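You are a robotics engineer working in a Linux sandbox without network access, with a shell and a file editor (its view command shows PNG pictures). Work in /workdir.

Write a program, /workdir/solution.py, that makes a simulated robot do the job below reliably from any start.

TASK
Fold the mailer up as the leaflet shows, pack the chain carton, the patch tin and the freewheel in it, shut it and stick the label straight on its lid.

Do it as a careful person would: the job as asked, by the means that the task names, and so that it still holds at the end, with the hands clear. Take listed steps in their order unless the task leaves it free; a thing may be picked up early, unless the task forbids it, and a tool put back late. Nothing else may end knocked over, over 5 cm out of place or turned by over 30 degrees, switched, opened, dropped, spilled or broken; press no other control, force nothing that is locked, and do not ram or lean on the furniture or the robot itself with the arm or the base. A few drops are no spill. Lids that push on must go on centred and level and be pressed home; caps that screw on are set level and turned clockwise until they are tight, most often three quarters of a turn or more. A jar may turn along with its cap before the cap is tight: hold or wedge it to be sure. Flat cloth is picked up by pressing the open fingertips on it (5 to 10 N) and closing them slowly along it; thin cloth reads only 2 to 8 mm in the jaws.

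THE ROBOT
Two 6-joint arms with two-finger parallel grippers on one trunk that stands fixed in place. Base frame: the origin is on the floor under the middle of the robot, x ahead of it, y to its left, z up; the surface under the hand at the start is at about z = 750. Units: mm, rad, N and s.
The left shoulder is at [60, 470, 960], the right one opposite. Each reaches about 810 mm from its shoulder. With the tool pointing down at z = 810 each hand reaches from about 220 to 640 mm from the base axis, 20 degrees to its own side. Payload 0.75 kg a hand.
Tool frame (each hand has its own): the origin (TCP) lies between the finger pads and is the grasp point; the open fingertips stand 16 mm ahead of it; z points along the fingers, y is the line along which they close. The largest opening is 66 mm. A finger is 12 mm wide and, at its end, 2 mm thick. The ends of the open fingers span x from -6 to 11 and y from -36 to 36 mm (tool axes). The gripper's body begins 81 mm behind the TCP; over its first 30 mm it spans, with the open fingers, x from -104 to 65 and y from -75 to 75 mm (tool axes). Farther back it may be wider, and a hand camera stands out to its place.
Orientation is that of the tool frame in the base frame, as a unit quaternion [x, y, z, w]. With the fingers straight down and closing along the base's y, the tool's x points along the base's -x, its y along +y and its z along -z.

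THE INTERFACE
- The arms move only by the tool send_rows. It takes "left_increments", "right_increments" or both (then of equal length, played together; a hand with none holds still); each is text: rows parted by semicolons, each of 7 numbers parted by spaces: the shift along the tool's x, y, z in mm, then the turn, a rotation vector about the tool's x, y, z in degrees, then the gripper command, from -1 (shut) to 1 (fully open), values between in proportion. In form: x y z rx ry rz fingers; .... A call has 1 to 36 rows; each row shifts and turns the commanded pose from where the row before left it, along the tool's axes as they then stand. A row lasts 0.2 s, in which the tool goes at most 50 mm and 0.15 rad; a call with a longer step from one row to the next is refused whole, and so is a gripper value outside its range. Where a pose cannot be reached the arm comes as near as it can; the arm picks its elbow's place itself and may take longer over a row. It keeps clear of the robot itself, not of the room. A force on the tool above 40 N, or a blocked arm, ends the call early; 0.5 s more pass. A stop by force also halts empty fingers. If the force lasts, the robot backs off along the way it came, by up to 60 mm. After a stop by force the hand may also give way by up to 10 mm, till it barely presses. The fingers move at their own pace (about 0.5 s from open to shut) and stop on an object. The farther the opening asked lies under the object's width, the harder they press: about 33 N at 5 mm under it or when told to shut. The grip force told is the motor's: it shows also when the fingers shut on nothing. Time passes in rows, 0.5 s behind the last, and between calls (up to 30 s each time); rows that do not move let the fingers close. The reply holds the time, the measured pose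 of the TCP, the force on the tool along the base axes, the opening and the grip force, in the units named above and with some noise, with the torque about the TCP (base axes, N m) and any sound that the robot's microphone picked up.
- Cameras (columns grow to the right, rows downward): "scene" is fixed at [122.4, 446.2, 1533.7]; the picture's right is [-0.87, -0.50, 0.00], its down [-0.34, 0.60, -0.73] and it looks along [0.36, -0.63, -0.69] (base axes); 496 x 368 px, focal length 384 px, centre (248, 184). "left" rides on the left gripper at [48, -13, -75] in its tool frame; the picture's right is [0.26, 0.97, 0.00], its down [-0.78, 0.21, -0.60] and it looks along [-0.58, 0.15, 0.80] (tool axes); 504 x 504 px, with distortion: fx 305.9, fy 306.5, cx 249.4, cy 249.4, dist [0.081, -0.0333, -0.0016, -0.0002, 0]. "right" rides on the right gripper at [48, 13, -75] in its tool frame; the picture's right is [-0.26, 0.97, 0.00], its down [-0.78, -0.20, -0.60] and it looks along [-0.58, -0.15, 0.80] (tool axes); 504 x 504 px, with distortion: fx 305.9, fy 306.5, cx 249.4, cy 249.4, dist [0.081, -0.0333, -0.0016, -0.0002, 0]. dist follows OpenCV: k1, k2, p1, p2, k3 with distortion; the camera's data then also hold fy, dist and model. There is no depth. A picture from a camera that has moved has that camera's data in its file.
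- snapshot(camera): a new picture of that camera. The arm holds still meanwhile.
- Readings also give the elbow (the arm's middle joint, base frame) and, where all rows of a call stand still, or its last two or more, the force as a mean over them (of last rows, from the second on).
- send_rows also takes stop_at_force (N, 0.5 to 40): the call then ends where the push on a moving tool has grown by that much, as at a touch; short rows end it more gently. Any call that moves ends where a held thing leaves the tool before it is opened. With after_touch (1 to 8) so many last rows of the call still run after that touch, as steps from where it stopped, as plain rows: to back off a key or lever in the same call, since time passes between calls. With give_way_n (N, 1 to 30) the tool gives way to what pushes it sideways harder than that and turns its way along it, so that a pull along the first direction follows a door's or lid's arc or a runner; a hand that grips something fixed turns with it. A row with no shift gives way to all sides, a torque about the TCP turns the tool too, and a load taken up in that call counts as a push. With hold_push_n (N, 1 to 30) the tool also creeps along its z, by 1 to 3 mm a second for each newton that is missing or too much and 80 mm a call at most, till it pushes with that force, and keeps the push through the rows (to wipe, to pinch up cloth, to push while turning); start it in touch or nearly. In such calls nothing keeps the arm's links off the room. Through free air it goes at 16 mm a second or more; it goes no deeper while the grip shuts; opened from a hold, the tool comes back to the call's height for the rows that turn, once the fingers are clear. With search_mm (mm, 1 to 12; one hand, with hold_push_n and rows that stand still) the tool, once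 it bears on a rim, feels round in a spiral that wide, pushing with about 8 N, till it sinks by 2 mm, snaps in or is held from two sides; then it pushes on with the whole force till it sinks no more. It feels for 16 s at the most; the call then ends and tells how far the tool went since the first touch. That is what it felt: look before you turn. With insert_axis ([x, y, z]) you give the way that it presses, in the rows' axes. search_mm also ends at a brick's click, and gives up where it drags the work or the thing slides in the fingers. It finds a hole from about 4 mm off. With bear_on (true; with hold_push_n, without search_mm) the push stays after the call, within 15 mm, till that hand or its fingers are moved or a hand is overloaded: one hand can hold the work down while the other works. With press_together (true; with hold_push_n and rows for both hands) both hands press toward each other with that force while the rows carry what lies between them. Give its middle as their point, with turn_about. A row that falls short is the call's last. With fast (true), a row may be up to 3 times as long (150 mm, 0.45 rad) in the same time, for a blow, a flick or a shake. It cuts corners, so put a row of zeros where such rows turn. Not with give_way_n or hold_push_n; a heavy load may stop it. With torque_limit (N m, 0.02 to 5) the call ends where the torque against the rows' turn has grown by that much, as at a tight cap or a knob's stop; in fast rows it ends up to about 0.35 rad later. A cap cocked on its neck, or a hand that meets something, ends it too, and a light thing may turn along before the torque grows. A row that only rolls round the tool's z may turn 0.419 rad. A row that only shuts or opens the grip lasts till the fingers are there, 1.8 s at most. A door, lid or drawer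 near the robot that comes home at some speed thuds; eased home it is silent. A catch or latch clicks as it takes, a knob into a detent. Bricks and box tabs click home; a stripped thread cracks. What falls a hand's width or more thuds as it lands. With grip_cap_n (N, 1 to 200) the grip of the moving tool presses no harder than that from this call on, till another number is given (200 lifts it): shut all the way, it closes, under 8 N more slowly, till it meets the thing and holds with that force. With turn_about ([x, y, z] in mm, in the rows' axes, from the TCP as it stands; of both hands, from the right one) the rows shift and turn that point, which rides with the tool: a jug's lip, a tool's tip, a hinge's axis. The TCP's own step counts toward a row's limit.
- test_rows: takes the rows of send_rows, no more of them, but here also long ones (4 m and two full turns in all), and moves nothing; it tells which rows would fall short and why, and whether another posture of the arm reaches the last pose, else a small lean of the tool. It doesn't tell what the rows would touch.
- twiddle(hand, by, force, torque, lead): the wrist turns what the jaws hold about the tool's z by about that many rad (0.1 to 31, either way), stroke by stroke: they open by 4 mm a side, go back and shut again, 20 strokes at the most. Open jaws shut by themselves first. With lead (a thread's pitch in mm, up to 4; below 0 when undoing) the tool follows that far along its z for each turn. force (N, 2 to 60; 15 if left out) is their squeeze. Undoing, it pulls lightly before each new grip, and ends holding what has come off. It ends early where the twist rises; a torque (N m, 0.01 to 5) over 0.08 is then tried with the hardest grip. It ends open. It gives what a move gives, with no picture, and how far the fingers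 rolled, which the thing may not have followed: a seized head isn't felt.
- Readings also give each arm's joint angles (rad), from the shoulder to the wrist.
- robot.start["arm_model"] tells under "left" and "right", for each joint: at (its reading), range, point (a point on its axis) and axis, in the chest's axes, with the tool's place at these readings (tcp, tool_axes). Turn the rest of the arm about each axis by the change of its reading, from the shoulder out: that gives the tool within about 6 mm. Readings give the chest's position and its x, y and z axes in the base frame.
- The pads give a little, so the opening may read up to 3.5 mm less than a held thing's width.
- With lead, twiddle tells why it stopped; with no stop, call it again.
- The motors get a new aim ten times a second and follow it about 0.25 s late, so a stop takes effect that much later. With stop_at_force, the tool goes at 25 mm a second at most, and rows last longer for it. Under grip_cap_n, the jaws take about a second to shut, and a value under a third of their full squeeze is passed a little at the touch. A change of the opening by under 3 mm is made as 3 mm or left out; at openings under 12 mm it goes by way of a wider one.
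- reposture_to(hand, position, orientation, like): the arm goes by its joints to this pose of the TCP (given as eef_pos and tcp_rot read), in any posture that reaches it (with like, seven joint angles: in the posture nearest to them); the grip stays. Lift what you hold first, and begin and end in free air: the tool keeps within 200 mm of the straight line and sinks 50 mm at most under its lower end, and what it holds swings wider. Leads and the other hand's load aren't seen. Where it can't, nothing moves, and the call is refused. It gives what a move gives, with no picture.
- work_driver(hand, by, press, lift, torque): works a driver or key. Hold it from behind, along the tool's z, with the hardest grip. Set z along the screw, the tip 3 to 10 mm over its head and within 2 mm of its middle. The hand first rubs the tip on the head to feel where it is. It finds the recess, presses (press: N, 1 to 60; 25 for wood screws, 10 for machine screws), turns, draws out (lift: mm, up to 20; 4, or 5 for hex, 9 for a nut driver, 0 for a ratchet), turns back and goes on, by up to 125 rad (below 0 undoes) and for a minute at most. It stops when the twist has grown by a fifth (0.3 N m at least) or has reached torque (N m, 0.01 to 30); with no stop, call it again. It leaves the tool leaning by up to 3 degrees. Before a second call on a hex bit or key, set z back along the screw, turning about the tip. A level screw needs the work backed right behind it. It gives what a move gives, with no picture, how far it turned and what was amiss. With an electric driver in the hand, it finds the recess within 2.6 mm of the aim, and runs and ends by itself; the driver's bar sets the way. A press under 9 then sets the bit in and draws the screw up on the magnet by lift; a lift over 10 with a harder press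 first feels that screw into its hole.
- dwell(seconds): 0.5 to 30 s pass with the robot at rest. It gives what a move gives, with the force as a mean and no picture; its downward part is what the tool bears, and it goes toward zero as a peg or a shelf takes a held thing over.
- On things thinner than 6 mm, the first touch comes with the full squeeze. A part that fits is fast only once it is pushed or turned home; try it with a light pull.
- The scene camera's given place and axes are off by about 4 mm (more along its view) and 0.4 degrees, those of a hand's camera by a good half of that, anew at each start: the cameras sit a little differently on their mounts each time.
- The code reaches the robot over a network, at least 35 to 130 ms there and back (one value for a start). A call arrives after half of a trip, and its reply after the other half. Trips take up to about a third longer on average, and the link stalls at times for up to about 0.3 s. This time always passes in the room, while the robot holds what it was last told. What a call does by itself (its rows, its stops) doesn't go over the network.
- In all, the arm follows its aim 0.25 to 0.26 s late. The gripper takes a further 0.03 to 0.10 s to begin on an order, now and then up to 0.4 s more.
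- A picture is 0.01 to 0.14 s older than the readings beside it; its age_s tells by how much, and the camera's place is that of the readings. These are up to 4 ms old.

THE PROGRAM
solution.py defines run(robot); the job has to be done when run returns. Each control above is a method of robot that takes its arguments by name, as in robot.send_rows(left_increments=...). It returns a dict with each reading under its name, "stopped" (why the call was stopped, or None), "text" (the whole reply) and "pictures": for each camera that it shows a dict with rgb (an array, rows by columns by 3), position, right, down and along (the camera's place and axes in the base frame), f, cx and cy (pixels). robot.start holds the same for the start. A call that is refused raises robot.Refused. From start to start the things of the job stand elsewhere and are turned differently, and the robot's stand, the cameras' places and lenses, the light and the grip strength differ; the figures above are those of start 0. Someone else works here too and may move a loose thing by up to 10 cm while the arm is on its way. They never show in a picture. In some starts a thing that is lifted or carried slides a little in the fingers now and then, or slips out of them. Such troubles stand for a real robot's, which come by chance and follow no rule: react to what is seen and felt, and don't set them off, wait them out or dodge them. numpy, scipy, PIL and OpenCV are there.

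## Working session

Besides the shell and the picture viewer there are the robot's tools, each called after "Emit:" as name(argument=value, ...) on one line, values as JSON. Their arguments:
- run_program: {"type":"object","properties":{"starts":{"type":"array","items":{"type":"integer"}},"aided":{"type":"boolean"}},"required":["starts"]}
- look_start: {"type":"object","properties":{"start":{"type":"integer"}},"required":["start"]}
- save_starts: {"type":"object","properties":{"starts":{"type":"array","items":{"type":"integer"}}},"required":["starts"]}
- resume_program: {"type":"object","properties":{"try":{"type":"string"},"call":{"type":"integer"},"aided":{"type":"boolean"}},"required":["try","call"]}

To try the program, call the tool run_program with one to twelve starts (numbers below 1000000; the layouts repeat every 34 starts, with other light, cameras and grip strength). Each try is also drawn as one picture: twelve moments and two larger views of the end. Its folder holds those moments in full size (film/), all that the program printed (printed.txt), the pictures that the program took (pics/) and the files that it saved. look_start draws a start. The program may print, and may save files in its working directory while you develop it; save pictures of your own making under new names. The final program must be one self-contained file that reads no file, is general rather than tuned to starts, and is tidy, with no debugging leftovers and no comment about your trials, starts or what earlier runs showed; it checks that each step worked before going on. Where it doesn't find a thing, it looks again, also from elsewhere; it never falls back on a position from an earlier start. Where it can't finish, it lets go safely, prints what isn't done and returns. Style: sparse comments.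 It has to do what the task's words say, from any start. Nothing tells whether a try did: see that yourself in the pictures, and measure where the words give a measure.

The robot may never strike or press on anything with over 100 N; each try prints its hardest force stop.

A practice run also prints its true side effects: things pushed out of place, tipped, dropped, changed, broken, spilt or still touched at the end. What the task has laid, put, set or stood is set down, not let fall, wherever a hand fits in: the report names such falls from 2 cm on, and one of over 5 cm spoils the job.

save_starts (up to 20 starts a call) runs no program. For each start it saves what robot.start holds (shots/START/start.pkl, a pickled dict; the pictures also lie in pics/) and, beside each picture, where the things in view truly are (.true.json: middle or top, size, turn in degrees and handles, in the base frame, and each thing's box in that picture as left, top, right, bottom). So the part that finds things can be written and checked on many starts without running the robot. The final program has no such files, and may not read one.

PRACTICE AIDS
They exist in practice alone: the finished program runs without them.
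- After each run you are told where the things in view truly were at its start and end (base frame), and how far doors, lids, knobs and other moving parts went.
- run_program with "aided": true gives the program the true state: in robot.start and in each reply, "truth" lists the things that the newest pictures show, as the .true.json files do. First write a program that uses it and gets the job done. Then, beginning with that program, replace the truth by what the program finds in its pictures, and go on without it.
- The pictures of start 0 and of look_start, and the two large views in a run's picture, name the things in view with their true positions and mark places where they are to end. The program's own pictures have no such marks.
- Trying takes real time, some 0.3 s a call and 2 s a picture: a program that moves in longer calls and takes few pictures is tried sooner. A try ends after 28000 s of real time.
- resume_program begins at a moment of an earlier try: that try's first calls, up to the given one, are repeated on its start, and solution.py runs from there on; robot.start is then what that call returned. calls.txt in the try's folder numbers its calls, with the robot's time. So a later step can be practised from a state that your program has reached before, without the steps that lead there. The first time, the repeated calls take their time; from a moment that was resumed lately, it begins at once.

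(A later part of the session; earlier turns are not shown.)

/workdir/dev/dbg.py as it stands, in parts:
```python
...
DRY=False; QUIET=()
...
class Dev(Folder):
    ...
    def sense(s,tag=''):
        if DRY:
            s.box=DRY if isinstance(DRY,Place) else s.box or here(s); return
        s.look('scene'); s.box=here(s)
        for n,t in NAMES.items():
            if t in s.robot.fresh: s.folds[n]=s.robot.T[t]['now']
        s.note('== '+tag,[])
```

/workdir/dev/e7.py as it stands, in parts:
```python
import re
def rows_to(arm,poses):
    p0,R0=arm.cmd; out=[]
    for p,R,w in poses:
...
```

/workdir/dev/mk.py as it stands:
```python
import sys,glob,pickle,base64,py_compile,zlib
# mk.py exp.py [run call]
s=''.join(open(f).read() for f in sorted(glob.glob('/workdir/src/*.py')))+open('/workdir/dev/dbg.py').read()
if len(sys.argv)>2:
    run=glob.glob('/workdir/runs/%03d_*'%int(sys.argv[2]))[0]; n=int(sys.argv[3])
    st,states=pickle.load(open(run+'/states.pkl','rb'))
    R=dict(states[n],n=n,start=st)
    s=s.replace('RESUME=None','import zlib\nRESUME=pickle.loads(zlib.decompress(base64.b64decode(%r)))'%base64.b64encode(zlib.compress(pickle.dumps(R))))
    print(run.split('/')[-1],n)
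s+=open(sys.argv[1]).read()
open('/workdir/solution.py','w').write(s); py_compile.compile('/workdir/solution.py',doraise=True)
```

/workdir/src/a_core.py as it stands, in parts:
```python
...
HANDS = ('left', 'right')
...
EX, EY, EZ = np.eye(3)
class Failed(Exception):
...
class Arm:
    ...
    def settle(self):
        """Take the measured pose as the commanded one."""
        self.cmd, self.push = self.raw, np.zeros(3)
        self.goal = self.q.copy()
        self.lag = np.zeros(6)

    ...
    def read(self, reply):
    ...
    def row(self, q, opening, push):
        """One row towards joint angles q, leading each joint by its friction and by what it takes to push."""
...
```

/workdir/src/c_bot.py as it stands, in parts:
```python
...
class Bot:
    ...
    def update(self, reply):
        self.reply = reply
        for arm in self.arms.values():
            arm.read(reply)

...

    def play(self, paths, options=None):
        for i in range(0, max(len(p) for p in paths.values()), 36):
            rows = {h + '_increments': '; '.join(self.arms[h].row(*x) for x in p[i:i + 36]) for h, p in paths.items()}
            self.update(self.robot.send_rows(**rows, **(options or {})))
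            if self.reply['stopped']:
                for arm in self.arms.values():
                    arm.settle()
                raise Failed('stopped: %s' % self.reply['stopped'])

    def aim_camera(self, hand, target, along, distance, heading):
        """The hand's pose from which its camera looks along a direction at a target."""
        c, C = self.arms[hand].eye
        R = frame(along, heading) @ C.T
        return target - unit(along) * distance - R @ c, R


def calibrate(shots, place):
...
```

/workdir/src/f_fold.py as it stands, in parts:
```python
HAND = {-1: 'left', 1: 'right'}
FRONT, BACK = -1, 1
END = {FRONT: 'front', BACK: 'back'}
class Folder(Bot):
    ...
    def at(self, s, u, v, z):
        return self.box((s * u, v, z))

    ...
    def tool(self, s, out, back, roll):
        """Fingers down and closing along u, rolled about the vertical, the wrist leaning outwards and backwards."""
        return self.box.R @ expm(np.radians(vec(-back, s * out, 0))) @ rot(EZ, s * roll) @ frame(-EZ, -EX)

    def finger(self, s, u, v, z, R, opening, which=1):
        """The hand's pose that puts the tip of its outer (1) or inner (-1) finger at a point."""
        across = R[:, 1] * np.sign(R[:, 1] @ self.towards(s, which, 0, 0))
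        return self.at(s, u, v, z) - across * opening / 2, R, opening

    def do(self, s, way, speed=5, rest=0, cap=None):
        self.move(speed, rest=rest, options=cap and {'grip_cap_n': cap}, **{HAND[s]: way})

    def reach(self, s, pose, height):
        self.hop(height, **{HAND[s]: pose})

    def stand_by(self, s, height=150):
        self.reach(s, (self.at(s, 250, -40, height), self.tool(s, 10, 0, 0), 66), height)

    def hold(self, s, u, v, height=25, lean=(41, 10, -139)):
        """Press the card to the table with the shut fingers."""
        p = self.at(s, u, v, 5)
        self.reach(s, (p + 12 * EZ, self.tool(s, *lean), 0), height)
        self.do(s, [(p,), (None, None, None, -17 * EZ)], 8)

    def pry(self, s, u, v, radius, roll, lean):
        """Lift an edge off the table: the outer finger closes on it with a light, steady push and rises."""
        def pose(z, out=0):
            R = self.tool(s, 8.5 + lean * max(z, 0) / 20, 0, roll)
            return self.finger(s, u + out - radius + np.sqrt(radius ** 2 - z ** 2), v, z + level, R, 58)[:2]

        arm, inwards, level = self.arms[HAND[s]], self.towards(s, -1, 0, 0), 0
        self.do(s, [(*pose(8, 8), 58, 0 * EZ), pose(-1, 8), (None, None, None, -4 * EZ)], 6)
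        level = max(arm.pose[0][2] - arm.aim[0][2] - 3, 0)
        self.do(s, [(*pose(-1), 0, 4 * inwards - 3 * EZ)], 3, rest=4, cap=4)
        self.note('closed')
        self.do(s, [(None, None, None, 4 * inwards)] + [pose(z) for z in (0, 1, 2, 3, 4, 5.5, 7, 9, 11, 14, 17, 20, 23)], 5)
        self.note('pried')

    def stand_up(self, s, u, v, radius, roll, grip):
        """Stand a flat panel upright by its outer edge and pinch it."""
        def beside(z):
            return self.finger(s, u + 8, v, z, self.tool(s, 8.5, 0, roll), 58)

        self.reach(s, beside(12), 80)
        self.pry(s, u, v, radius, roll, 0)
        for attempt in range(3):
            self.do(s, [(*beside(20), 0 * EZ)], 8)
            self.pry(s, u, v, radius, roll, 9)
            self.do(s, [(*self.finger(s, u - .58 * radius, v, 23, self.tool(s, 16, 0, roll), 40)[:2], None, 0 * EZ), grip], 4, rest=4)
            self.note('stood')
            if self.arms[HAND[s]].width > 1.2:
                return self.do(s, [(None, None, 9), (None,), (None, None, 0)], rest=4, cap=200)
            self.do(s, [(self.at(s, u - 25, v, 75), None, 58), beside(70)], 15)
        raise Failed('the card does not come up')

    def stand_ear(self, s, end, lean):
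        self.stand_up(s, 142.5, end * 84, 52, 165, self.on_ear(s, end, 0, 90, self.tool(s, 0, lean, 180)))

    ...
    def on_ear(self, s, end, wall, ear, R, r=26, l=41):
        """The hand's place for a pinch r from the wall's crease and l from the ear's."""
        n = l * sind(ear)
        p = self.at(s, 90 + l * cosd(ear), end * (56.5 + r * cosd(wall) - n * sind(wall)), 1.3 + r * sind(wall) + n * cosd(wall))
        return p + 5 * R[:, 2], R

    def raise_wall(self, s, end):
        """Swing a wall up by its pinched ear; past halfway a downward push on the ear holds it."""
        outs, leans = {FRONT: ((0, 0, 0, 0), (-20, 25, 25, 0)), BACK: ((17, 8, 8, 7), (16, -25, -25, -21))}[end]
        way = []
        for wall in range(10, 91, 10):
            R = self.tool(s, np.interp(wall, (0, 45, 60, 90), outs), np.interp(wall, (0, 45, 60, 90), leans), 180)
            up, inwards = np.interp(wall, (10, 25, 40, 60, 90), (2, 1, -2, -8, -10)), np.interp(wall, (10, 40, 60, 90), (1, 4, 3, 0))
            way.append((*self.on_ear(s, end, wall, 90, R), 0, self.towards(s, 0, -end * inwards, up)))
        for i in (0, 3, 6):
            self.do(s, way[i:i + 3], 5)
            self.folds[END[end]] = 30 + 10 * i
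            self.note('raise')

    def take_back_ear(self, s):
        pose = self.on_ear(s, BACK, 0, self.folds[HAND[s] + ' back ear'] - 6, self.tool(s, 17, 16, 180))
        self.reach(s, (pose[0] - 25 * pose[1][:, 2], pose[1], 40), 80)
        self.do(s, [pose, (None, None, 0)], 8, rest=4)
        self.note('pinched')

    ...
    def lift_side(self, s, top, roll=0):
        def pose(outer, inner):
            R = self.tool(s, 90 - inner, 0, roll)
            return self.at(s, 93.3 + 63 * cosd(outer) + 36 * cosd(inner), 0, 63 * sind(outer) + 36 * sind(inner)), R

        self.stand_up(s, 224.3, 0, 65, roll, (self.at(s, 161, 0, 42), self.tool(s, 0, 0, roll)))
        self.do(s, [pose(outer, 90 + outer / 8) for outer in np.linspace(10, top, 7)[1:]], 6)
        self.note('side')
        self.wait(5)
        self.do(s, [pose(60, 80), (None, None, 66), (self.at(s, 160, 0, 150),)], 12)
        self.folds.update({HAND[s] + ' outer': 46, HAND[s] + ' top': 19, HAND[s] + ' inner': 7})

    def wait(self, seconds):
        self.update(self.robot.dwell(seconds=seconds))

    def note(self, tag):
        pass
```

```bash
cd /workdir; python3 - <<'E'
s=open('src/f_fold.py').read()
s=s.replace("def pry(self, s, u, v, radius, roll, lean):","def pry(self, s, u, v, radius, lift, roll, lean):")
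s=s.replace("lean * max(z, 0) / 20","lean * max(z, 0) / lift")
s=s.replace("[pose(z) for z in (0, 1, 2, 3, 4, 5.5, 7, 9, 11, 14, 17, 20, 23)]","[pose(z) for z in (0, 1, 2, 3, 4, 5.5, 7, 9, *range(11, lift + 1, 3))]")
s=s.replace("def stand_up(self, s, u, v, radius, roll, grip):","def stand_up(self, s, u, v, radius, lift, roll, grip):")
s=s.replace("self.pry(s, u, v, radius, roll,","self.pry(s, u, v, radius, lift, roll,").replace("beside(20), 0 * EZ","beside(lift - 3), 0 * EZ")
s=s.replace("u - .58 * radius, v, 23,","u - .58 * radius, v, lift,")
s=s.replace("""            if self.arms[HAND[s]].width > 1.2:
                return self.do(s, [(None, None, 9), (None,), (None, None, 0)], rest=4, cap=200)
""","""            if self.arms[HAND[s]].width < 25:
                self.do(s, [(None, None, 9), (None,), (None, None, 0)], rest=4, cap=200)
                if self.arms[HAND[s]].width > 1.2:
                    return
""")
s=s.replace("142.5, end * 84, 52, 165,","142.5, end * 84, 52, 23, 165,").replace("224.3, 0, 65, roll,","224.3, 0, 65, 41, roll,")
s=s.replace("""        for i in (0, 3, 6):
            self.do(s, way[i:i + 3], 5)
            self.folds[END[end]] = 30 + 10 * i
            self.note('raise')
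""","""        self.do(s, way, 5)
        self.folds[END[end]] = 80
        self.note('raise')
""")
open('src/f_fold.py','w').write(s)
E
cat > dev/e33.py <<'E'
QUIET=()
@guarded
def run(b,robot,V):
    b.lift_side(1,85); b.stand_by(1,150); b.stand_by(-1,150); b.sense('side')
    b.hold(1,27,12,150,(11,-20,-137)); b.take_back_ear(-1); b.raise_wall(-1,BACK)
    for w,f,l in ((90,15,-24),(96,15,-24),(96,20,-24)):
        b.do(-1,[(*b.on_ear(-1,BACK,w,90,b.tool(-1,7,l,180)),0,-f*EZ)],3,rest=1); b.note('push')
    b.stand_by(1,150); b.sense('back')
E
python3 dev/mk.py dev/e33.py 55 245 && python3 dev/dry.py
```

```text
055_start19 245
DRY b.do(-1,[(*b.on_ear(-1,BACK, | b.do(-1,[(*b.on_ear(-1,BACK,w,90,b -> l:rail|r:rail 8
DRY b.stand_by(1,150); b.sense(' | self.reach(s, (self.at(s, 250, -40 -> l:rail|r:rail 1
```

```bash
cd /workdir; python3 - <<'E'
s=open('dev/e33.py').read()
s=s.replace("-24)","-21)").replace("    b.stand_by(1,150); b.sense('back')","    b.do(1,[(None,None,None,0*EZ),(b.at(1,45,5,60),),(b.at(1,90,-10,130),)],15); b.stand_by(1,150); b.sense('back')")
open('dev/e33.py','w').write(s)
E
python3 dev/mk.py dev/e33.py 55 245 && python3 dev/dry.py
```

```text
055_start19 245
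```

Emit:
resume_program(try="055_start19", call=245, aided=true)

```text
start 19: the program ran to its end; ended at 453 s after 18 calls; force stops 0; side effects: spares box is still touched; spares box right inner is still touched; picture: runs/056_start19/film.png
truly, at the start (base frame, mm): mailer middle [372.0, -137.0, 751.0], turned -95.0 degrees; chain carton middle [560.0, 206.0, 759.0], turned 68.0 degrees; mailer inside top [376.0, -137.0, 753.0], turned -95.0 degrees; patch tin middle [429.0, 210.0, 758.0], turned 79.0 degrees; freewheel middle [348.0, 291.0, 758.0], turned 173.0 degrees; mailer left inner wall middle [390.0, 56.0, 751.0], turned to 0.0 degrees (shut 90.0, open 0.0); mailer left wall top middle [387.0, 22.0, 751.0], turned to 0.0 degrees (shut 90.0, open 0.0); mailer left outer wall middle [383.0, -13.0, 751.0], turned to -0.0 degrees (shut 90.0, open 0.0); mailer left front ear middle [296.0, -14.0, 751.0], turned to -0.0 degrees (shut 90.0, open 0.0); mailer front wall middle [284.0, -129.0, 751.0], turned to 0.0 degrees (shut 90.0, open 0.0); mailer right front ear middle [275.0, -243.0, 751.0], turned to -0.0 degrees (shut 90.0, open 0.0); mailer left back ear middle [469.0, -31.0, 751.0], turned to 0.0 degrees (shut 90.0, open 0.0); mailer right outer wall middle [360.0, -261.0, 751.0], turned to -0.0 degrees (shut 90.0, open 0.0); mailer back wall middle [460.0, -145.0, 751.0], turned to -0.0 degrees (shut 90.0, open 0.0); mailer right wall top middle [357.0, -296.0, 751.0], turned to 0.0 degrees (shut 90.0, open 0.0); mailer right back ear middle [447.0, -260.0, 751.0], turned to 0.0 degrees (shut 90.0, open 0.0)
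truly, at the end (base frame, mm): mailer middle [372.0, -4.0, 751.0], turned -88.0 degrees; chain carton middle [560.0, 206.0, 759.0], turned 68.0 degrees; mailer inside top [376.0, -4.0, 753.0], turned -88.0 degrees; patch tin middle [440.0, 252.0, 758.0], turned 64.0 degrees; freewheel middle [348.0, 291.0, 758.0], turned 173.0 degrees; label middle [484.0, -493.0, 825.0], turned -111.0 degrees; mailer right inner wall middle [377.0, -174.0, 798.0], turned to 43.3 degrees (shut 90.0, open 0.0); mailer right wall top middle [376.0, -162.0, 767.0], turned to 15.8 degrees (shut 90.0, open 0.0); mailer left outer wall middle [368.0, 121.0, 752.0], turned to 0.7 degrees (shut 90.0, open 0.0); mailer left back ear middle [456.0, 83.0, 776.0], turned to 101.9 degrees (shut 90.0, open 0.0); mailer left front ear middle [338.0, 85.0, 782.0], turned to 90.1 degrees (shut 90.0, open 0.0); mailer right outer wall middle [375.0, -128.0, 758.0], turned to 12.5 degrees (shut 90.0, open 0.0); mailer left wall top middle [367.0, 156.0, 752.0], turned to 0.1 degrees (shut 90.0, open 0.0); mailer right front ear middle [343.0, -94.0, 782.0], turned to 92.2 degrees (shut 90.0, open 0.0); mailer back wall middle [460.0, -1.0, 752.0], turned to 0.0 degrees (shut 90.0, open 0.0); mailer front wall middle [315.0, -5.0, 783.0], turned to 89.7 degrees (shut 90.0, open 0.0)
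truly, parts that move: mailer left inner wall turns from 90 (shut) to 0 (open) degrees: 0 at the start, 0 to 0.1 on the way, 0 at the end; mailer left wall top turns from 90 (shut) to 0 (open) degrees: 0 at the start, 0 to 0.3 on the way, 0.1 at the end; mailer left outer wall turns from 90 (shut) to 0 (open) degrees: -0 at the start, -0 to 0.8 on the way, 0.7 at the end; mailer left front ear turns from 90 (shut) to 0 (open) degrees: -0 at the start, -48.5 to 151.3 on the way, 90.1 at the end; mailer front wall turns from 90 (shut) to 0 (open) degrees: 0 at the start, 0 to 151.7 on the way, 89.7 at the end; mailer right front ear turns from 90 (shut) to 0 (open) degrees: -0 at the start, -47.2 to 154.7 on the way, 92.2 at the end; mailer left back ear turns from 90 (shut) to 0 (open) degrees: 0 at the start, -0.1 to 172 on the way, 101.9 at the end; mailer right outer wall turns from 90 (shut) to 0 (open) degrees: -0 at the start, -0 to 15.5 on the way, 12.5 at the end
251 closed r [198.7   0.8   5.2] e[3.1 0.8 1.9] F[ 15 -10  13] w51 [371 -4 751 y-89 t0] FW90 LBE102 LFE90 
253 pried r [178.9   1.   46.4] e[-2.2  1.1  1.1] F[ 3  2 -5] w39 [372 -4 751 y-89 t0] FW90 LBE102 LFE90 RIW30 ROW6 RWT14 
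259 closed r [195.2   2.3   5.2] e[-0.4  2.4  1.9] F[10 -6  8] w47 [372 -4 751 y-89 t0] FW90 LBE102 LFE90 RIW12 RWT2 
261 pried r [179.7  -2.8  49.3] e[-2.3 -2.8 -0.5] F[-3  3 -6] w7 [372 -4 751 y-89 t0] FW90 LBE102 LFE90 RIW29 ROW15 RWT13 
FAILED stopped: stopped in row 4 (right hand): the held thing left the tool; the commanded pose is now the measured one
```

```bash
cd /workdir; python3 - <<'E'
s=open('src/c_bot.py').read()
a=s.index('    def play('); b=s.index('    def aim_camera')
s=s[:a]+'''    def play(self, paths, options=None):
        done = 0
        while done < max(len(p) for p in paths.values()):
            rows = {h + '_increments': '; '.join(self.arms[h].row(*x) for x in p[done:done + 36]) for h, p in paths.items()}
            self.update(self.robot.send_rows(**rows, **(options or {})))
            why = self.reply['stopped']
            if not why:
                done += 36
                continue
            for h in paths if 'left the tool' in why else HANDS:
                self.arms[h].settle()
            if 'left the tool' not in why:
                raise Failed(why)
            done += int(re.search(r'row (\\d+)', why).group(1))

'''+s[b:]
open('src/c_bot.py','w').write(s)
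s=open('src/a_core.py').read()
open('src/a_core.py','w').write('import re\n\n'+s)
E
python3 - <<'E'
import pickle
L=pickle.load(open('/workdir/runs/056_start19/log.pkl','rb'))
print(L[-1][3]['text'][:900])
E
python3 dev/mk.py dev/e33.py 55 245
```

```text
clock: 453.3
left_eef_pos: [402.9, 77.1, 771.6]
left_tcp_rot: [-0.648, 0.703, -0.171, -0.236]
left_force: [-2.8, 3.5, 4.8]
left_wrist_torque: [-0.06, -0.2, 0.17]
left_gripper_width: 0.0
left_grasp_force: 15.6
left_joint angles: [0.66, 0.73, 0.0, 1.6, 0.862, 0.721, 1.51]
left_elbow: [252.9, 320.1, 1144.2]
right_eef_pos: [378.7, -180.8, 808.8]
right_tcp_rot: [0.001, 0.992, 0.124, -0.011]
right_force: [0.1, -0.1, 0.0]
right_wrist_torque: [0.04, -0.24, 0.01]
right_gripper_width: 2.5
right_grasp_force: 5.4
right_joint angles: [0.641, 0.442, 0.0, 1.874, 0.323, 0.721, 0.408]
right_elbow: [206.1, -361.1, 1206.1]
right joints allow a turn about the tool's z of: [2.618, -3.491]
chest position: [-0.1, 0.1, 960.1]
chest axes: [[1.0, 0.0, 0.0001], [0.0, 1.0, 0.0], [-0.0001, 0.0, 1.0]]
stopped in row 4 (right hand): the held thing left the tool; the commanded pose is now the measured one
055_start19 245
```

Emit:
resume_program(try="055_start19", call=245, aided=true)

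```text
start 19: the program ran to its end; ended at 517 s after 53 calls; force stops 0; side effects: spares box left back ear is still touched; spares box left front ear is still touched; picture: runs/057_start19/film.png
truly, at the start (base frame, mm): mailer middle [372.0, -137.0, 751.0], turned -95.0 degrees; chain carton middle [560.0, 206.0, 759.0], turned 68.0 degrees; mailer inside top [376.0, -137.0, 753.0], turned -95.0 degrees; patch tin middle [429.0, 210.0, 758.0], turned 79.0 degrees; freewheel middle [348.0, 291.0, 758.0], turned 173.0 degrees; mailer left inner wall middle [390.0, 56.0, 751.0], turned to 0.0 degrees (shut 90.0, open 0.0); mailer left wall top middle [387.0, 22.0, 751.0], turned to 0.0 degrees (shut 90.0, open 0.0); mailer left outer wall middle [383.0, -13.0, 751.0], turned to -0.0 degrees (shut 90.0, open 0.0); mailer left front ear middle [296.0, -14.0, 751.0], turned to -0.0 degrees (shut 90.0, open 0.0); mailer front wall middle [284.0, -129.0, 751.0], turned to 0.0 degrees (shut 90.0, open 0.0); mailer right front ear middle [275.0, -243.0, 751.0], turned to -0.0 degrees (shut 90.0, open 0.0); mailer left back ear middle [469.0, -31.0, 751.0], turned to 0.0 degrees (shut 90.0, open 0.0); mailer right outer wall middle [360.0, -261.0, 751.0], turned to -0.0 degrees (shut 90.0, open 0.0); mailer back wall middle [460.0, -145.0, 751.0], turned to -0.0 degrees (shut 90.0, open 0.0); mailer right wall top middle [357.0, -296.0, 751.0], turned to 0.0 degrees (shut 90.0, open 0.0); mailer right back ear middle [447.0, -260.0, 751.0], turned to 0.0 degrees (shut 90.0, open 0.0)
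truly, at the end (base frame, mm): mailer middle [369.0, -3.0, 753.0], turned -86.0 degrees; chain carton middle [560.0, 206.0, 759.0], turned 68.0 degrees; patch tin middle [440.0, 252.0, 758.0], turned 64.0 degrees; freewheel middle [348.0, 291.0, 758.0], turned 173.0 degrees; label middle [484.0, -493.0, 825.0], turned -111.0 degrees; mailer left back ear middle [399.0, 90.0, 785.0], turned to 89.1 degrees (shut 90.0, open 0.0); mailer left front ear middle [331.0, 84.0, 782.0], turned to 91.6 degrees (shut 90.0, open 0.0); mailer left outer wall middle [360.0, 121.0, 752.0], turned to 1.7 degrees (shut 90.0, open 0.0); mailer left wall top middle [358.0, 156.0, 752.0], turned to 0.1 degrees (shut 90.0, open 0.0); mailer left lid wing middle [436.0, 109.0, 868.0], turned to 0.7 degrees (shut 90.0, open 0.0); mailer back wall middle [430.0, 1.0, 785.0], turned to 81.2 degrees (shut 90.0, open 0.0); mailer left inner wall middle [356.0, 190.0, 752.0], turned to 0.0 degrees (shut 90.0, open 0.0); mailer front wall middle [313.0, -7.0, 784.0], turned to 89.9 degrees (shut 90.0, open 0.0); mailer lid middle [443.0, 4.0, 870.0], turned to -0.0 degrees (shut 90.0, open 0.0); mailer right inner wall middle [380.0, -153.0, 835.0], turned to 28.1 degrees (shut 90.0, open 0.0); mailer right back ear middle [412.0, -85.0, 788.0], turned to 101.8 degrees (shut 90.0, open 0.0)
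truly, parts that move: mailer left inner wall turns from 90 (shut) to 0 (open) degrees: 0 at the start, 0 to 0 on the way, 0 at the end; mailer left wall top turns from 90 (shut) to 0 (open) degrees: 0 at the start, 0 to 0.1 on the way, 0.1 at the end; mailer left outer wall turns from 90 (shut) to 0 (open) degrees: -0 at the start, -0 to 1.7 on the way, 1.7 at the end; mailer left front ear turns from 90 (shut) to 0 (open) degrees: -0 at the start, -0 to 91.6 on the way, 91.6 at the end; mailer front wall turns from 90 (shut) to 0 (open) degrees: 0 at the start, 0 to 89.9 on the way, 89.9 at the end; mailer right front ear turns from 90 (shut) to 0 (open) degrees: -0 at the start, -0 to 92.3 on the way, 92.2 at the end; mailer left back ear turns from 90 (shut) to 0 (open) degrees: 0 at the start, 0 to 101.9 on the way, 89.1 at the end; mailer right outer wall turns from 90 (shut) to 0 (open) degrees: -0 at the start, -0 to 83.5 on the way, 44.2 at the end
251 closed r [198.    1.1   5.4] e[2.4 1.1 2.1] F[13 -7 12] w52 [371 -4 751 y-89 t0] FW90 LBE102 LFE90 RFE92 
253 pried r [179.6   1.3  46. ] e[-1.5  1.4  0.7] F[ 4  1 -5] w44 [372 -4 751 y-89 t0] FW90 LBE102 LFE90 RFE92 RIW30 ROW5 RWT13 
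259 closed r [194.7   2.2   5.3] e[-0.9  2.2  2. ] F[10 -6  8] w49 [372 -4 751 y-89 t0] FW90 LBE102 LFE90 RFE92 RIW12 
261 pried r [179.7  -2.3  50.2] e[-2.4 -2.3  0.5] F[-4  5  0] w6 [371 -4 751 y-89 t0] FW90 LBE102 LFE90 RFE92 RIW30 ROW14 RWT14 
263 stood r [162.9   1.2  43. ] e[1.9 1.2 1. ] F[ 7 -6  3] w2 [372 -4 751 y-88 t0] FW90 LBE102 LFE90 RFE92 RIW67 ROW5 RWT16 
267 side r [ 94.5   1.3 101.8] e[2.4 1.3 3.6] F[12 -8  2] w2 [373 -4 751 y-88 t0] FW90 LBE102 LFE90 RFE92 RIW18 ROW83 
275 == side [372 -4 752 y-88 t0] FW90 LBE102 LFE90 RFE92 RIW28 ROW45 RWT2 
285 pinched l [-87.   81.9  37.2] e[-2.6  0.8 -0.3] F[-6 -2  9] w6 [373 -3 751 y-88 t0] FW90 LBE91 LFE90 RFE92 ROW44 RWT2 
287 raise l [-91.7  18.   23.1] e[-2.3  0.7  0.5] F[-3 -1 12] w3 [369 -3 751 y-86 t0] BW81 FW90 LBE88 LFE90 RFE92 ROW44 
289 push l [-91.7  17.9  22.9] e[-2.3  0.6  0.2] F[-4 -1 18] w3 [369 -3 751 y-86 t0] BW81 FW90 LBE88 LFE90 RFE92 ROW44 
291 push l [-91.1  18.1  22.7] e[-1.7  3.3  4.5] F[ 0  2 24] w3 [369 -3 751 y-86 t0] BW81 FW90 LBE89 LFE91 RFE92 ROW44 
293 push l [-91.   18.2  22.6] e[-1.6  3.4  4.4] F[-1  2 27] w3 [369 -3 751 y-86 t0] BW81 FW90 LBE89 LFE91 RFE92 ROW44 
298 == back [369 -3 753 y-86 t1] BW81 FW90 LBE89 LFE92 LOW2 RIW28 RWT2
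```

```bash
cd /workdir; python3 - <<'E'
s=open('src/f_fold.py').read()
s=s.replace("BACK: ((17, 8, 8, 7), (16, -25, -25, -21))","BACK: ((17, 8, 7, 3), (14, -26, -26, -22))").replace("self.tool(s, 17, 16, 180))","self.tool(s, 17, 14, 180), 37, 36)")
s=s.replace("way.append((*self.on_ear(s, end, wall, 90, R), 0,","way.append((*self.on_ear(s, end, wall, 90, R, *((37, 36) if end == BACK else ())), 0,")
a=s.index('    def wait')
s=s[:a]+'''    def roll_side(self, s):
        """Curl a raised side over the ears with the inner finger, then squeeze it home."""
        tips = [(182, 100, 0, 56), (112, 108, 0, 56), (76, 101, 3, 56), (60, 90, 8, 56), (52, 74, 13, 56),
                (50, 58, 13, 56), (52, 45, 8, 54), (59, 35, 3, 44), (72, 30, 0, 28)]
        way = [self.finger(s, u, -4, z, self.tool(s, out, -12, 180), w, -1) for u, z, out, w in tips]
        self.reach(s, way[0], 150)
        for pose in way[1:]:
            self.do(s, [pose], 6)
            self.note('roll')
        self.do(s, [(self.at(s, 90, -4, 28), None, 0)], 4, rest=4)
        self.note('squeezed')

'''+s[a:]
open('src/f_fold.py','w').write(s)
E
cat > dev/e33.py <<'E'
QUIET=()
@guarded
def run(b,robot,V):
    b.stand_by(-1,150)
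    b.hold(1,27,12,150,(11,-20,-137)); b.take_back_ear(-1); b.raise_wall(-1,BACK)
    b.do(-1,[(*b.on_ear(-1,BACK,94,90,b.tool(-1,3,-22,180),37,36),0,-13*EZ)],3,rest=1); b.note('push')
    b.do(1,[(None,None,None,0*EZ),(b.at(1,45,5,60),),(b.at(1,90,-10,130),)],15); b.stand_by(1,150); b.sense('back')
    b.do(-1,[b.on_ear(-1,BACK,94,90,b.tool(-1,-2,-22,180),37,36)],3,rest=1); b.note('lean')
    b.folds['back']=90
    if DRY: b.folds.update({'right outer':0,'right top':0,'right inner':0})
    b.roll_side(1); b.sense()
E
python3 dev/mk.py dev/e33.py 57 275 && python3 dev/dry.py
```

```text
057_start19 275
DRY b.do(1,[(None,None,None,0*EZ | b.do(1,[(None,None,None,0*EZ),(b.a -> l:rail|r:rail 12
```

Emit:
resume_program(try="057_start19", call=275, aided=true)

```text
start 19: the program ran to its end; ended at 538 s after 44 calls; force stops 0; side effects: spares box left back ear is still touched; spares box right side is still touched; spares box right inner is still touched; picture: runs/058_start19/film.png
truly, at the start (base frame, mm): mailer middle [372.0, -137.0, 751.0], turned -95.0 degrees; chain carton middle [560.0, 206.0, 759.0], turned 68.0 degrees; mailer inside top [376.0, -137.0, 753.0], turned -95.0 degrees; patch tin middle [429.0, 210.0, 758.0], turned 79.0 degrees; freewheel middle [348.0, 291.0, 758.0], turned 173.0 degrees; mailer left inner wall middle [390.0, 56.0, 751.0], turned to 0.0 degrees (shut 90.0, open 0.0); mailer left wall top middle [387.0, 22.0, 751.0], turned to 0.0 degrees (shut 90.0, open 0.0); mailer left outer wall middle [383.0, -13.0, 751.0], turned to -0.0 degrees (shut 90.0, open 0.0); mailer left front ear middle [296.0, -14.0, 751.0], turned to -0.0 degrees (shut 90.0, open 0.0); mailer front wall middle [284.0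, -129.0, 751.0], turned to 0.0 degrees (shut 90.0, open 0.0); mailer right front ear middle [275.0, -243.0, 751.0], turned to -0.0 degrees (shut 90.0, open 0.0); mailer left back ear middle [469.0, -31.0, 751.0], turned to 0.0 degrees (shut 90.0, open 0.0); mailer right outer wall middle [360.0, -261.0, 751.0], turned to -0.0 degrees (shut 90.0, open 0.0); mailer back wall middle [460.0, -145.0, 751.0], turned to -0.0 degrees (shut 90.0, open 0.0); mailer right wall top middle [357.0, -296.0, 751.0], turned to 0.0 degrees (shut 90.0, open 0.0); mailer right back ear middle [447.0, -260.0, 751.0], turned to 0.0 degrees (shut 90.0, open 0.0)
truly, at the end (base frame, mm): mailer middle [365.0, -5.0, 751.0], turned -82.0 degrees; chain carton middle [560.0, 206.0, 759.0], turned 68.0 degrees; mailer inside top [369.0, -4.0, 753.0], turned -82.0 degrees; patch tin middle [440.0, 252.0, 758.0], turned 64.0 degrees; freewheel middle [348.0, 291.0, 758.0], turned 173.0 degrees; label middle [484.0, -493.0, 825.0], turned -111.0 degrees; mailer right inner wall middle [376.0, -87.0, 789.0], turned to 129.9 degrees (shut 90.0, open 0.0); mailer left back ear middle [384.0, 90.0, 781.0], turned to 88.0 degrees (shut 90.0, open 0.0); mailer right outer wall middle [378.0, -97.0, 783.0], turned to 90.5 degrees (shut 90.0, open 0.0); mailer right wall top middle [377.0, -94.0, 817.0], turned to 40.0 degrees (shut 90.0, open 0.0); mailer left front ear middle [322.0, 80.0, 782.0], turned to 90.0 degrees (shut 90.0, open 0.0); mailer left outer wall middle [349.0, 119.0, 752.0], turned to 0.3 degrees (shut 90.0, open 0.0); mailer left wall top middle [344.0, 154.0, 752.0], turned to 0.1 degrees (shut 90.0, open 0.0); mailer left lid wing middle [404.0, 107.0, 870.0], turned to 0.7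 degrees (shut 90.0, open 0.0); mailer front wall middle [309.0, -12.0, 783.0], turned to 89.7 degrees (shut 90.0, open 0.0); mailer back wall middle [421.0, 3.0, 783.0], turned to 91.5 degrees (shut 90.0, open 0.0)
truly, parts that move: mailer left inner wall turns from 90 (shut) to 0 (open) degrees: 0 at the start, 0 to 0 on the way, 0 at the end; mailer left wall top turns from 90 (shut) to 0 (open) degrees: 0 at the start, 0 to 0.1 on the way, 0.1 at the end; mailer left outer wall turns from 90 (shut) to 0 (open) degrees: -0 at the start, -0 to 0.8 on the way, 0.3 at the end; mailer left front ear turns from 90 (shut) to 0 (open) degrees: -0 at the start, -0 to 90.1 on the way, 90 at the end; mailer front wall turns from 90 (shut) to 0 (open) degrees: 0 at the start, 0 to 89.7 on the way, 89.7 at the end; mailer right front ear turns from 90 (shut) to 0 (open) degrees: -0 at the start, -0 to 92.3 on the way, 90.3 at the end; mailer left back ear turns from 90 (shut) to 0 (open) degrees: 0 at the start, 0 to 101.9 on the way, 88 at the end; mailer right outer wall turns from 90 (shut) to 0 (open) degrees: -0 at the start, -0 to 90.6 on the way, 90.5 at the end
287 pinched l [-90.7  97.2  30.9] e[-5.9  4.9 -1.6] F[-8 -4  8] w3 [373 -5 751 y-89 t0] FW90 LBE81 LFE90 RFE92 ROW44 RWT2 
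289 raise l [-94.1  38.5  45.2] e[-4.3 16.1 11.6] F[-13   0  19] w2 [367 -3 751 y-84 t0] BW57 FW90 LBE88 LFE90 RFE92 ROW44 RWT2 
291 push l [-92.4  26.4  37.9] e[-2.6  6.6  6.8] F[-4 -2 23] w2 [367 -3 751 y-84 t0] BW73 FW90 LBE89 LFE90 RFE92 ROW44 RWT2 
296 == back [367 -4 752 y-85 t0] BW89 FW90 LBE88 LFE90 RIW28 
298 lean l [-92.3  21.7  25.8] e[-2.1  1.8 -5.3] F[-7 -1  8] w2 [365 -3 751 y-83 t0] BW91 FW90 LBE88 LFE90 RIW28 
302 roll r [142.3  -2.6 107.6] e[ 2.3  1.4 -0.4] F[ 7 -6  2] w56 [365 -3 751 y-83 t0] BW92 LBE89 LFE90 RIW49 ROW56 RWT8 
304 roll r [104.2  -2.8  99.7] e[0.3 1.1 0.1] F[ 7 -5  2] w55 [365 -3 751 y-83 t0] LBE89 LFE90 RFE92 RIW51 ROW79 RWT8 
306 roll r [88.5 -3.1 86.3] e[0.8 0.5 0.2] F[-2  0  5] w55 [365 -3 751 y-83 t0] LBE89 LFE90 RFE92 RIW61 RLW-2 ROW85 RWT11 
308 roll r [80.4 -2.1 68.2] e[1.1 1.3 0.5] F[0 0 5] w55 [365 -3 751 y-83 t0] LBE89 LFE90 RFE92 RIW80 RLW-3 ROW86 RWT14 
310 roll r [78.  -2.2 52.6] e[0.7 1.2 0.8] F[-1  2  5] w56 [365 -3 751 y-83 t0] LBE89 LFE90 RFE92 RIW99 RLW-3 ROW86 RWT14 
312 roll r [77.5 -1.2 41.5] e[-1.3  2.4  0.3] F[ 7 -5  3] w56 [365 -3 751 y-83 t0] LBE89 LFE90 RFE92 RIW113 RLW-3 ROW87 RWT13 
314 roll r [76.5 -1.1 38.2] e[-4.4  2.8  4.3] F[ 7 -6  6] w44 [365 -3 751 y-83 t0] FW90 LBE89 LFE90 RFE92 RIW122 ROW86 RWT12 
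316 roll r [82.4 -1.6 31.7] e[-3.6  2.4  1.7] F[ 6 -6  3] w28 [365 -4 751 y-83 t0] FW90 LBE88 LFE90 RFE90 RIW140 ROW90 RWT12 
318 squeezed r [87.8 -2.  31. ] e[-2.2  2.   3. ] F[-9  6  0] w14 [365 -5 751 y-82 t0] FW90 LBE88 LFE90 RFE90 RIW130 ROW90 RWT39 
319 ==  [365 -5 751 y-82 t0] FW90 LBE88 LFE90 RFE90 RIW130 ROW91 RWT40
```

```bash
cd /workdir; ls; ls src dev runs | head -150; wc -l src/*.py dev/*.py
```

```text
__pycache__
dev
pics
runs
shots
solution.py
src
start0
tmp
dev:
calls.py
dbg.py
dry.py
e1.py
e10.py
e11.py
e12.py
e13.py
e14.py
e15.py
e16.py
e17.py
e18.py
e19.py
e2.py
e20.py
e21.py
e22.py
e23.py
e24.py
e25.py
e26.py
e27.py
e28.py
e29.py
e3.py
e30.py
e31.py
e32.py
e33.py
e4.py
e5.py
e6.py
e7.py
e8.py
e9.py
geo.py
kin0.py
last.sh
lib.py
lib0.py
logc.py
mk.py
mk.sh
mont.py
replay.py
txt.py
views.py
vis0.py
vis1.py

runs:
003_start0
004_start0
005_start0
006_start0
007_start24
008_start24
009_start19
010_start19
011_start24
012_start24
013_start30
014_start3
014_start30
015_start30
016_start19
017_start19
018_start19
019_start19
020_start19
021_start19
022_start19
023_start19
024_start19
025_start19
026_start19
027_start19
028_start19
029_start19
030_start19
031_start19
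032_start19
033_start19
034_start19
035_start19
036_start19
037_start19
038_start19
039_start19
040_start19
041_start19
042_start19
043_start19
044_start19
045_start19
046_start19
047_start19
048_start19
049_start19
050_start19
051_start20
052_start17
053_start17
054_start17
055_start19
056_start19
057_start19
058_start19

src:
a_core.py
b_flat.py
c_bot.py
d_box.py
f_fold.py
   202 src/a_core.py
   118 src/b_flat.py
   173 src/c_bot.py
    40 src/d_box.py
   180 src/f_fold.py
    13 dev/calls.py
   120 dev/dbg.py
    37 dev/dry.py
    15 dev/e1.py
    14 dev/e10.py
    30 dev/e11.py
    31 dev/e12.py
    38 dev/e13.py
    35 dev/e14.py
    36 dev/e15.py
    38 dev/e16.py
    33 dev/e17.py
    23 dev/e18.py
    23 dev/e19.py
    26 dev/e2.py
    25 dev/e20.py
    16 dev/e21.py
    23 dev/e22.py
    11 dev/e23.py
    14 dev/e24.py
    26 dev/e25.py
    15 dev/e26.py
    14 dev/e27.py
    11 dev/e28.py
    12 dev/e29.py
    33 dev/e3.py
     3 dev/e30.py
    17 dev/e31.py
     3 dev/e32.py
    11 dev/e33.py
    12 dev/e4.py
    23 dev/e5.py
    21 dev/e6.py
    23 dev/e7.py
    16 dev/e8.py
    11 dev/e9.py
   112 dev/geo.py
    33 dev/kin0.py
     5 dev/lib.py
    55 dev/lib0.py
     8 dev/logc.py
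    11 dev/mk.py
    16 dev/mont.py
    24 dev/replay.py
     6 dev/txt.py
    42 dev/views.py
    27 dev/vis0.py
    99 dev/vis1.py
  2003 total
```

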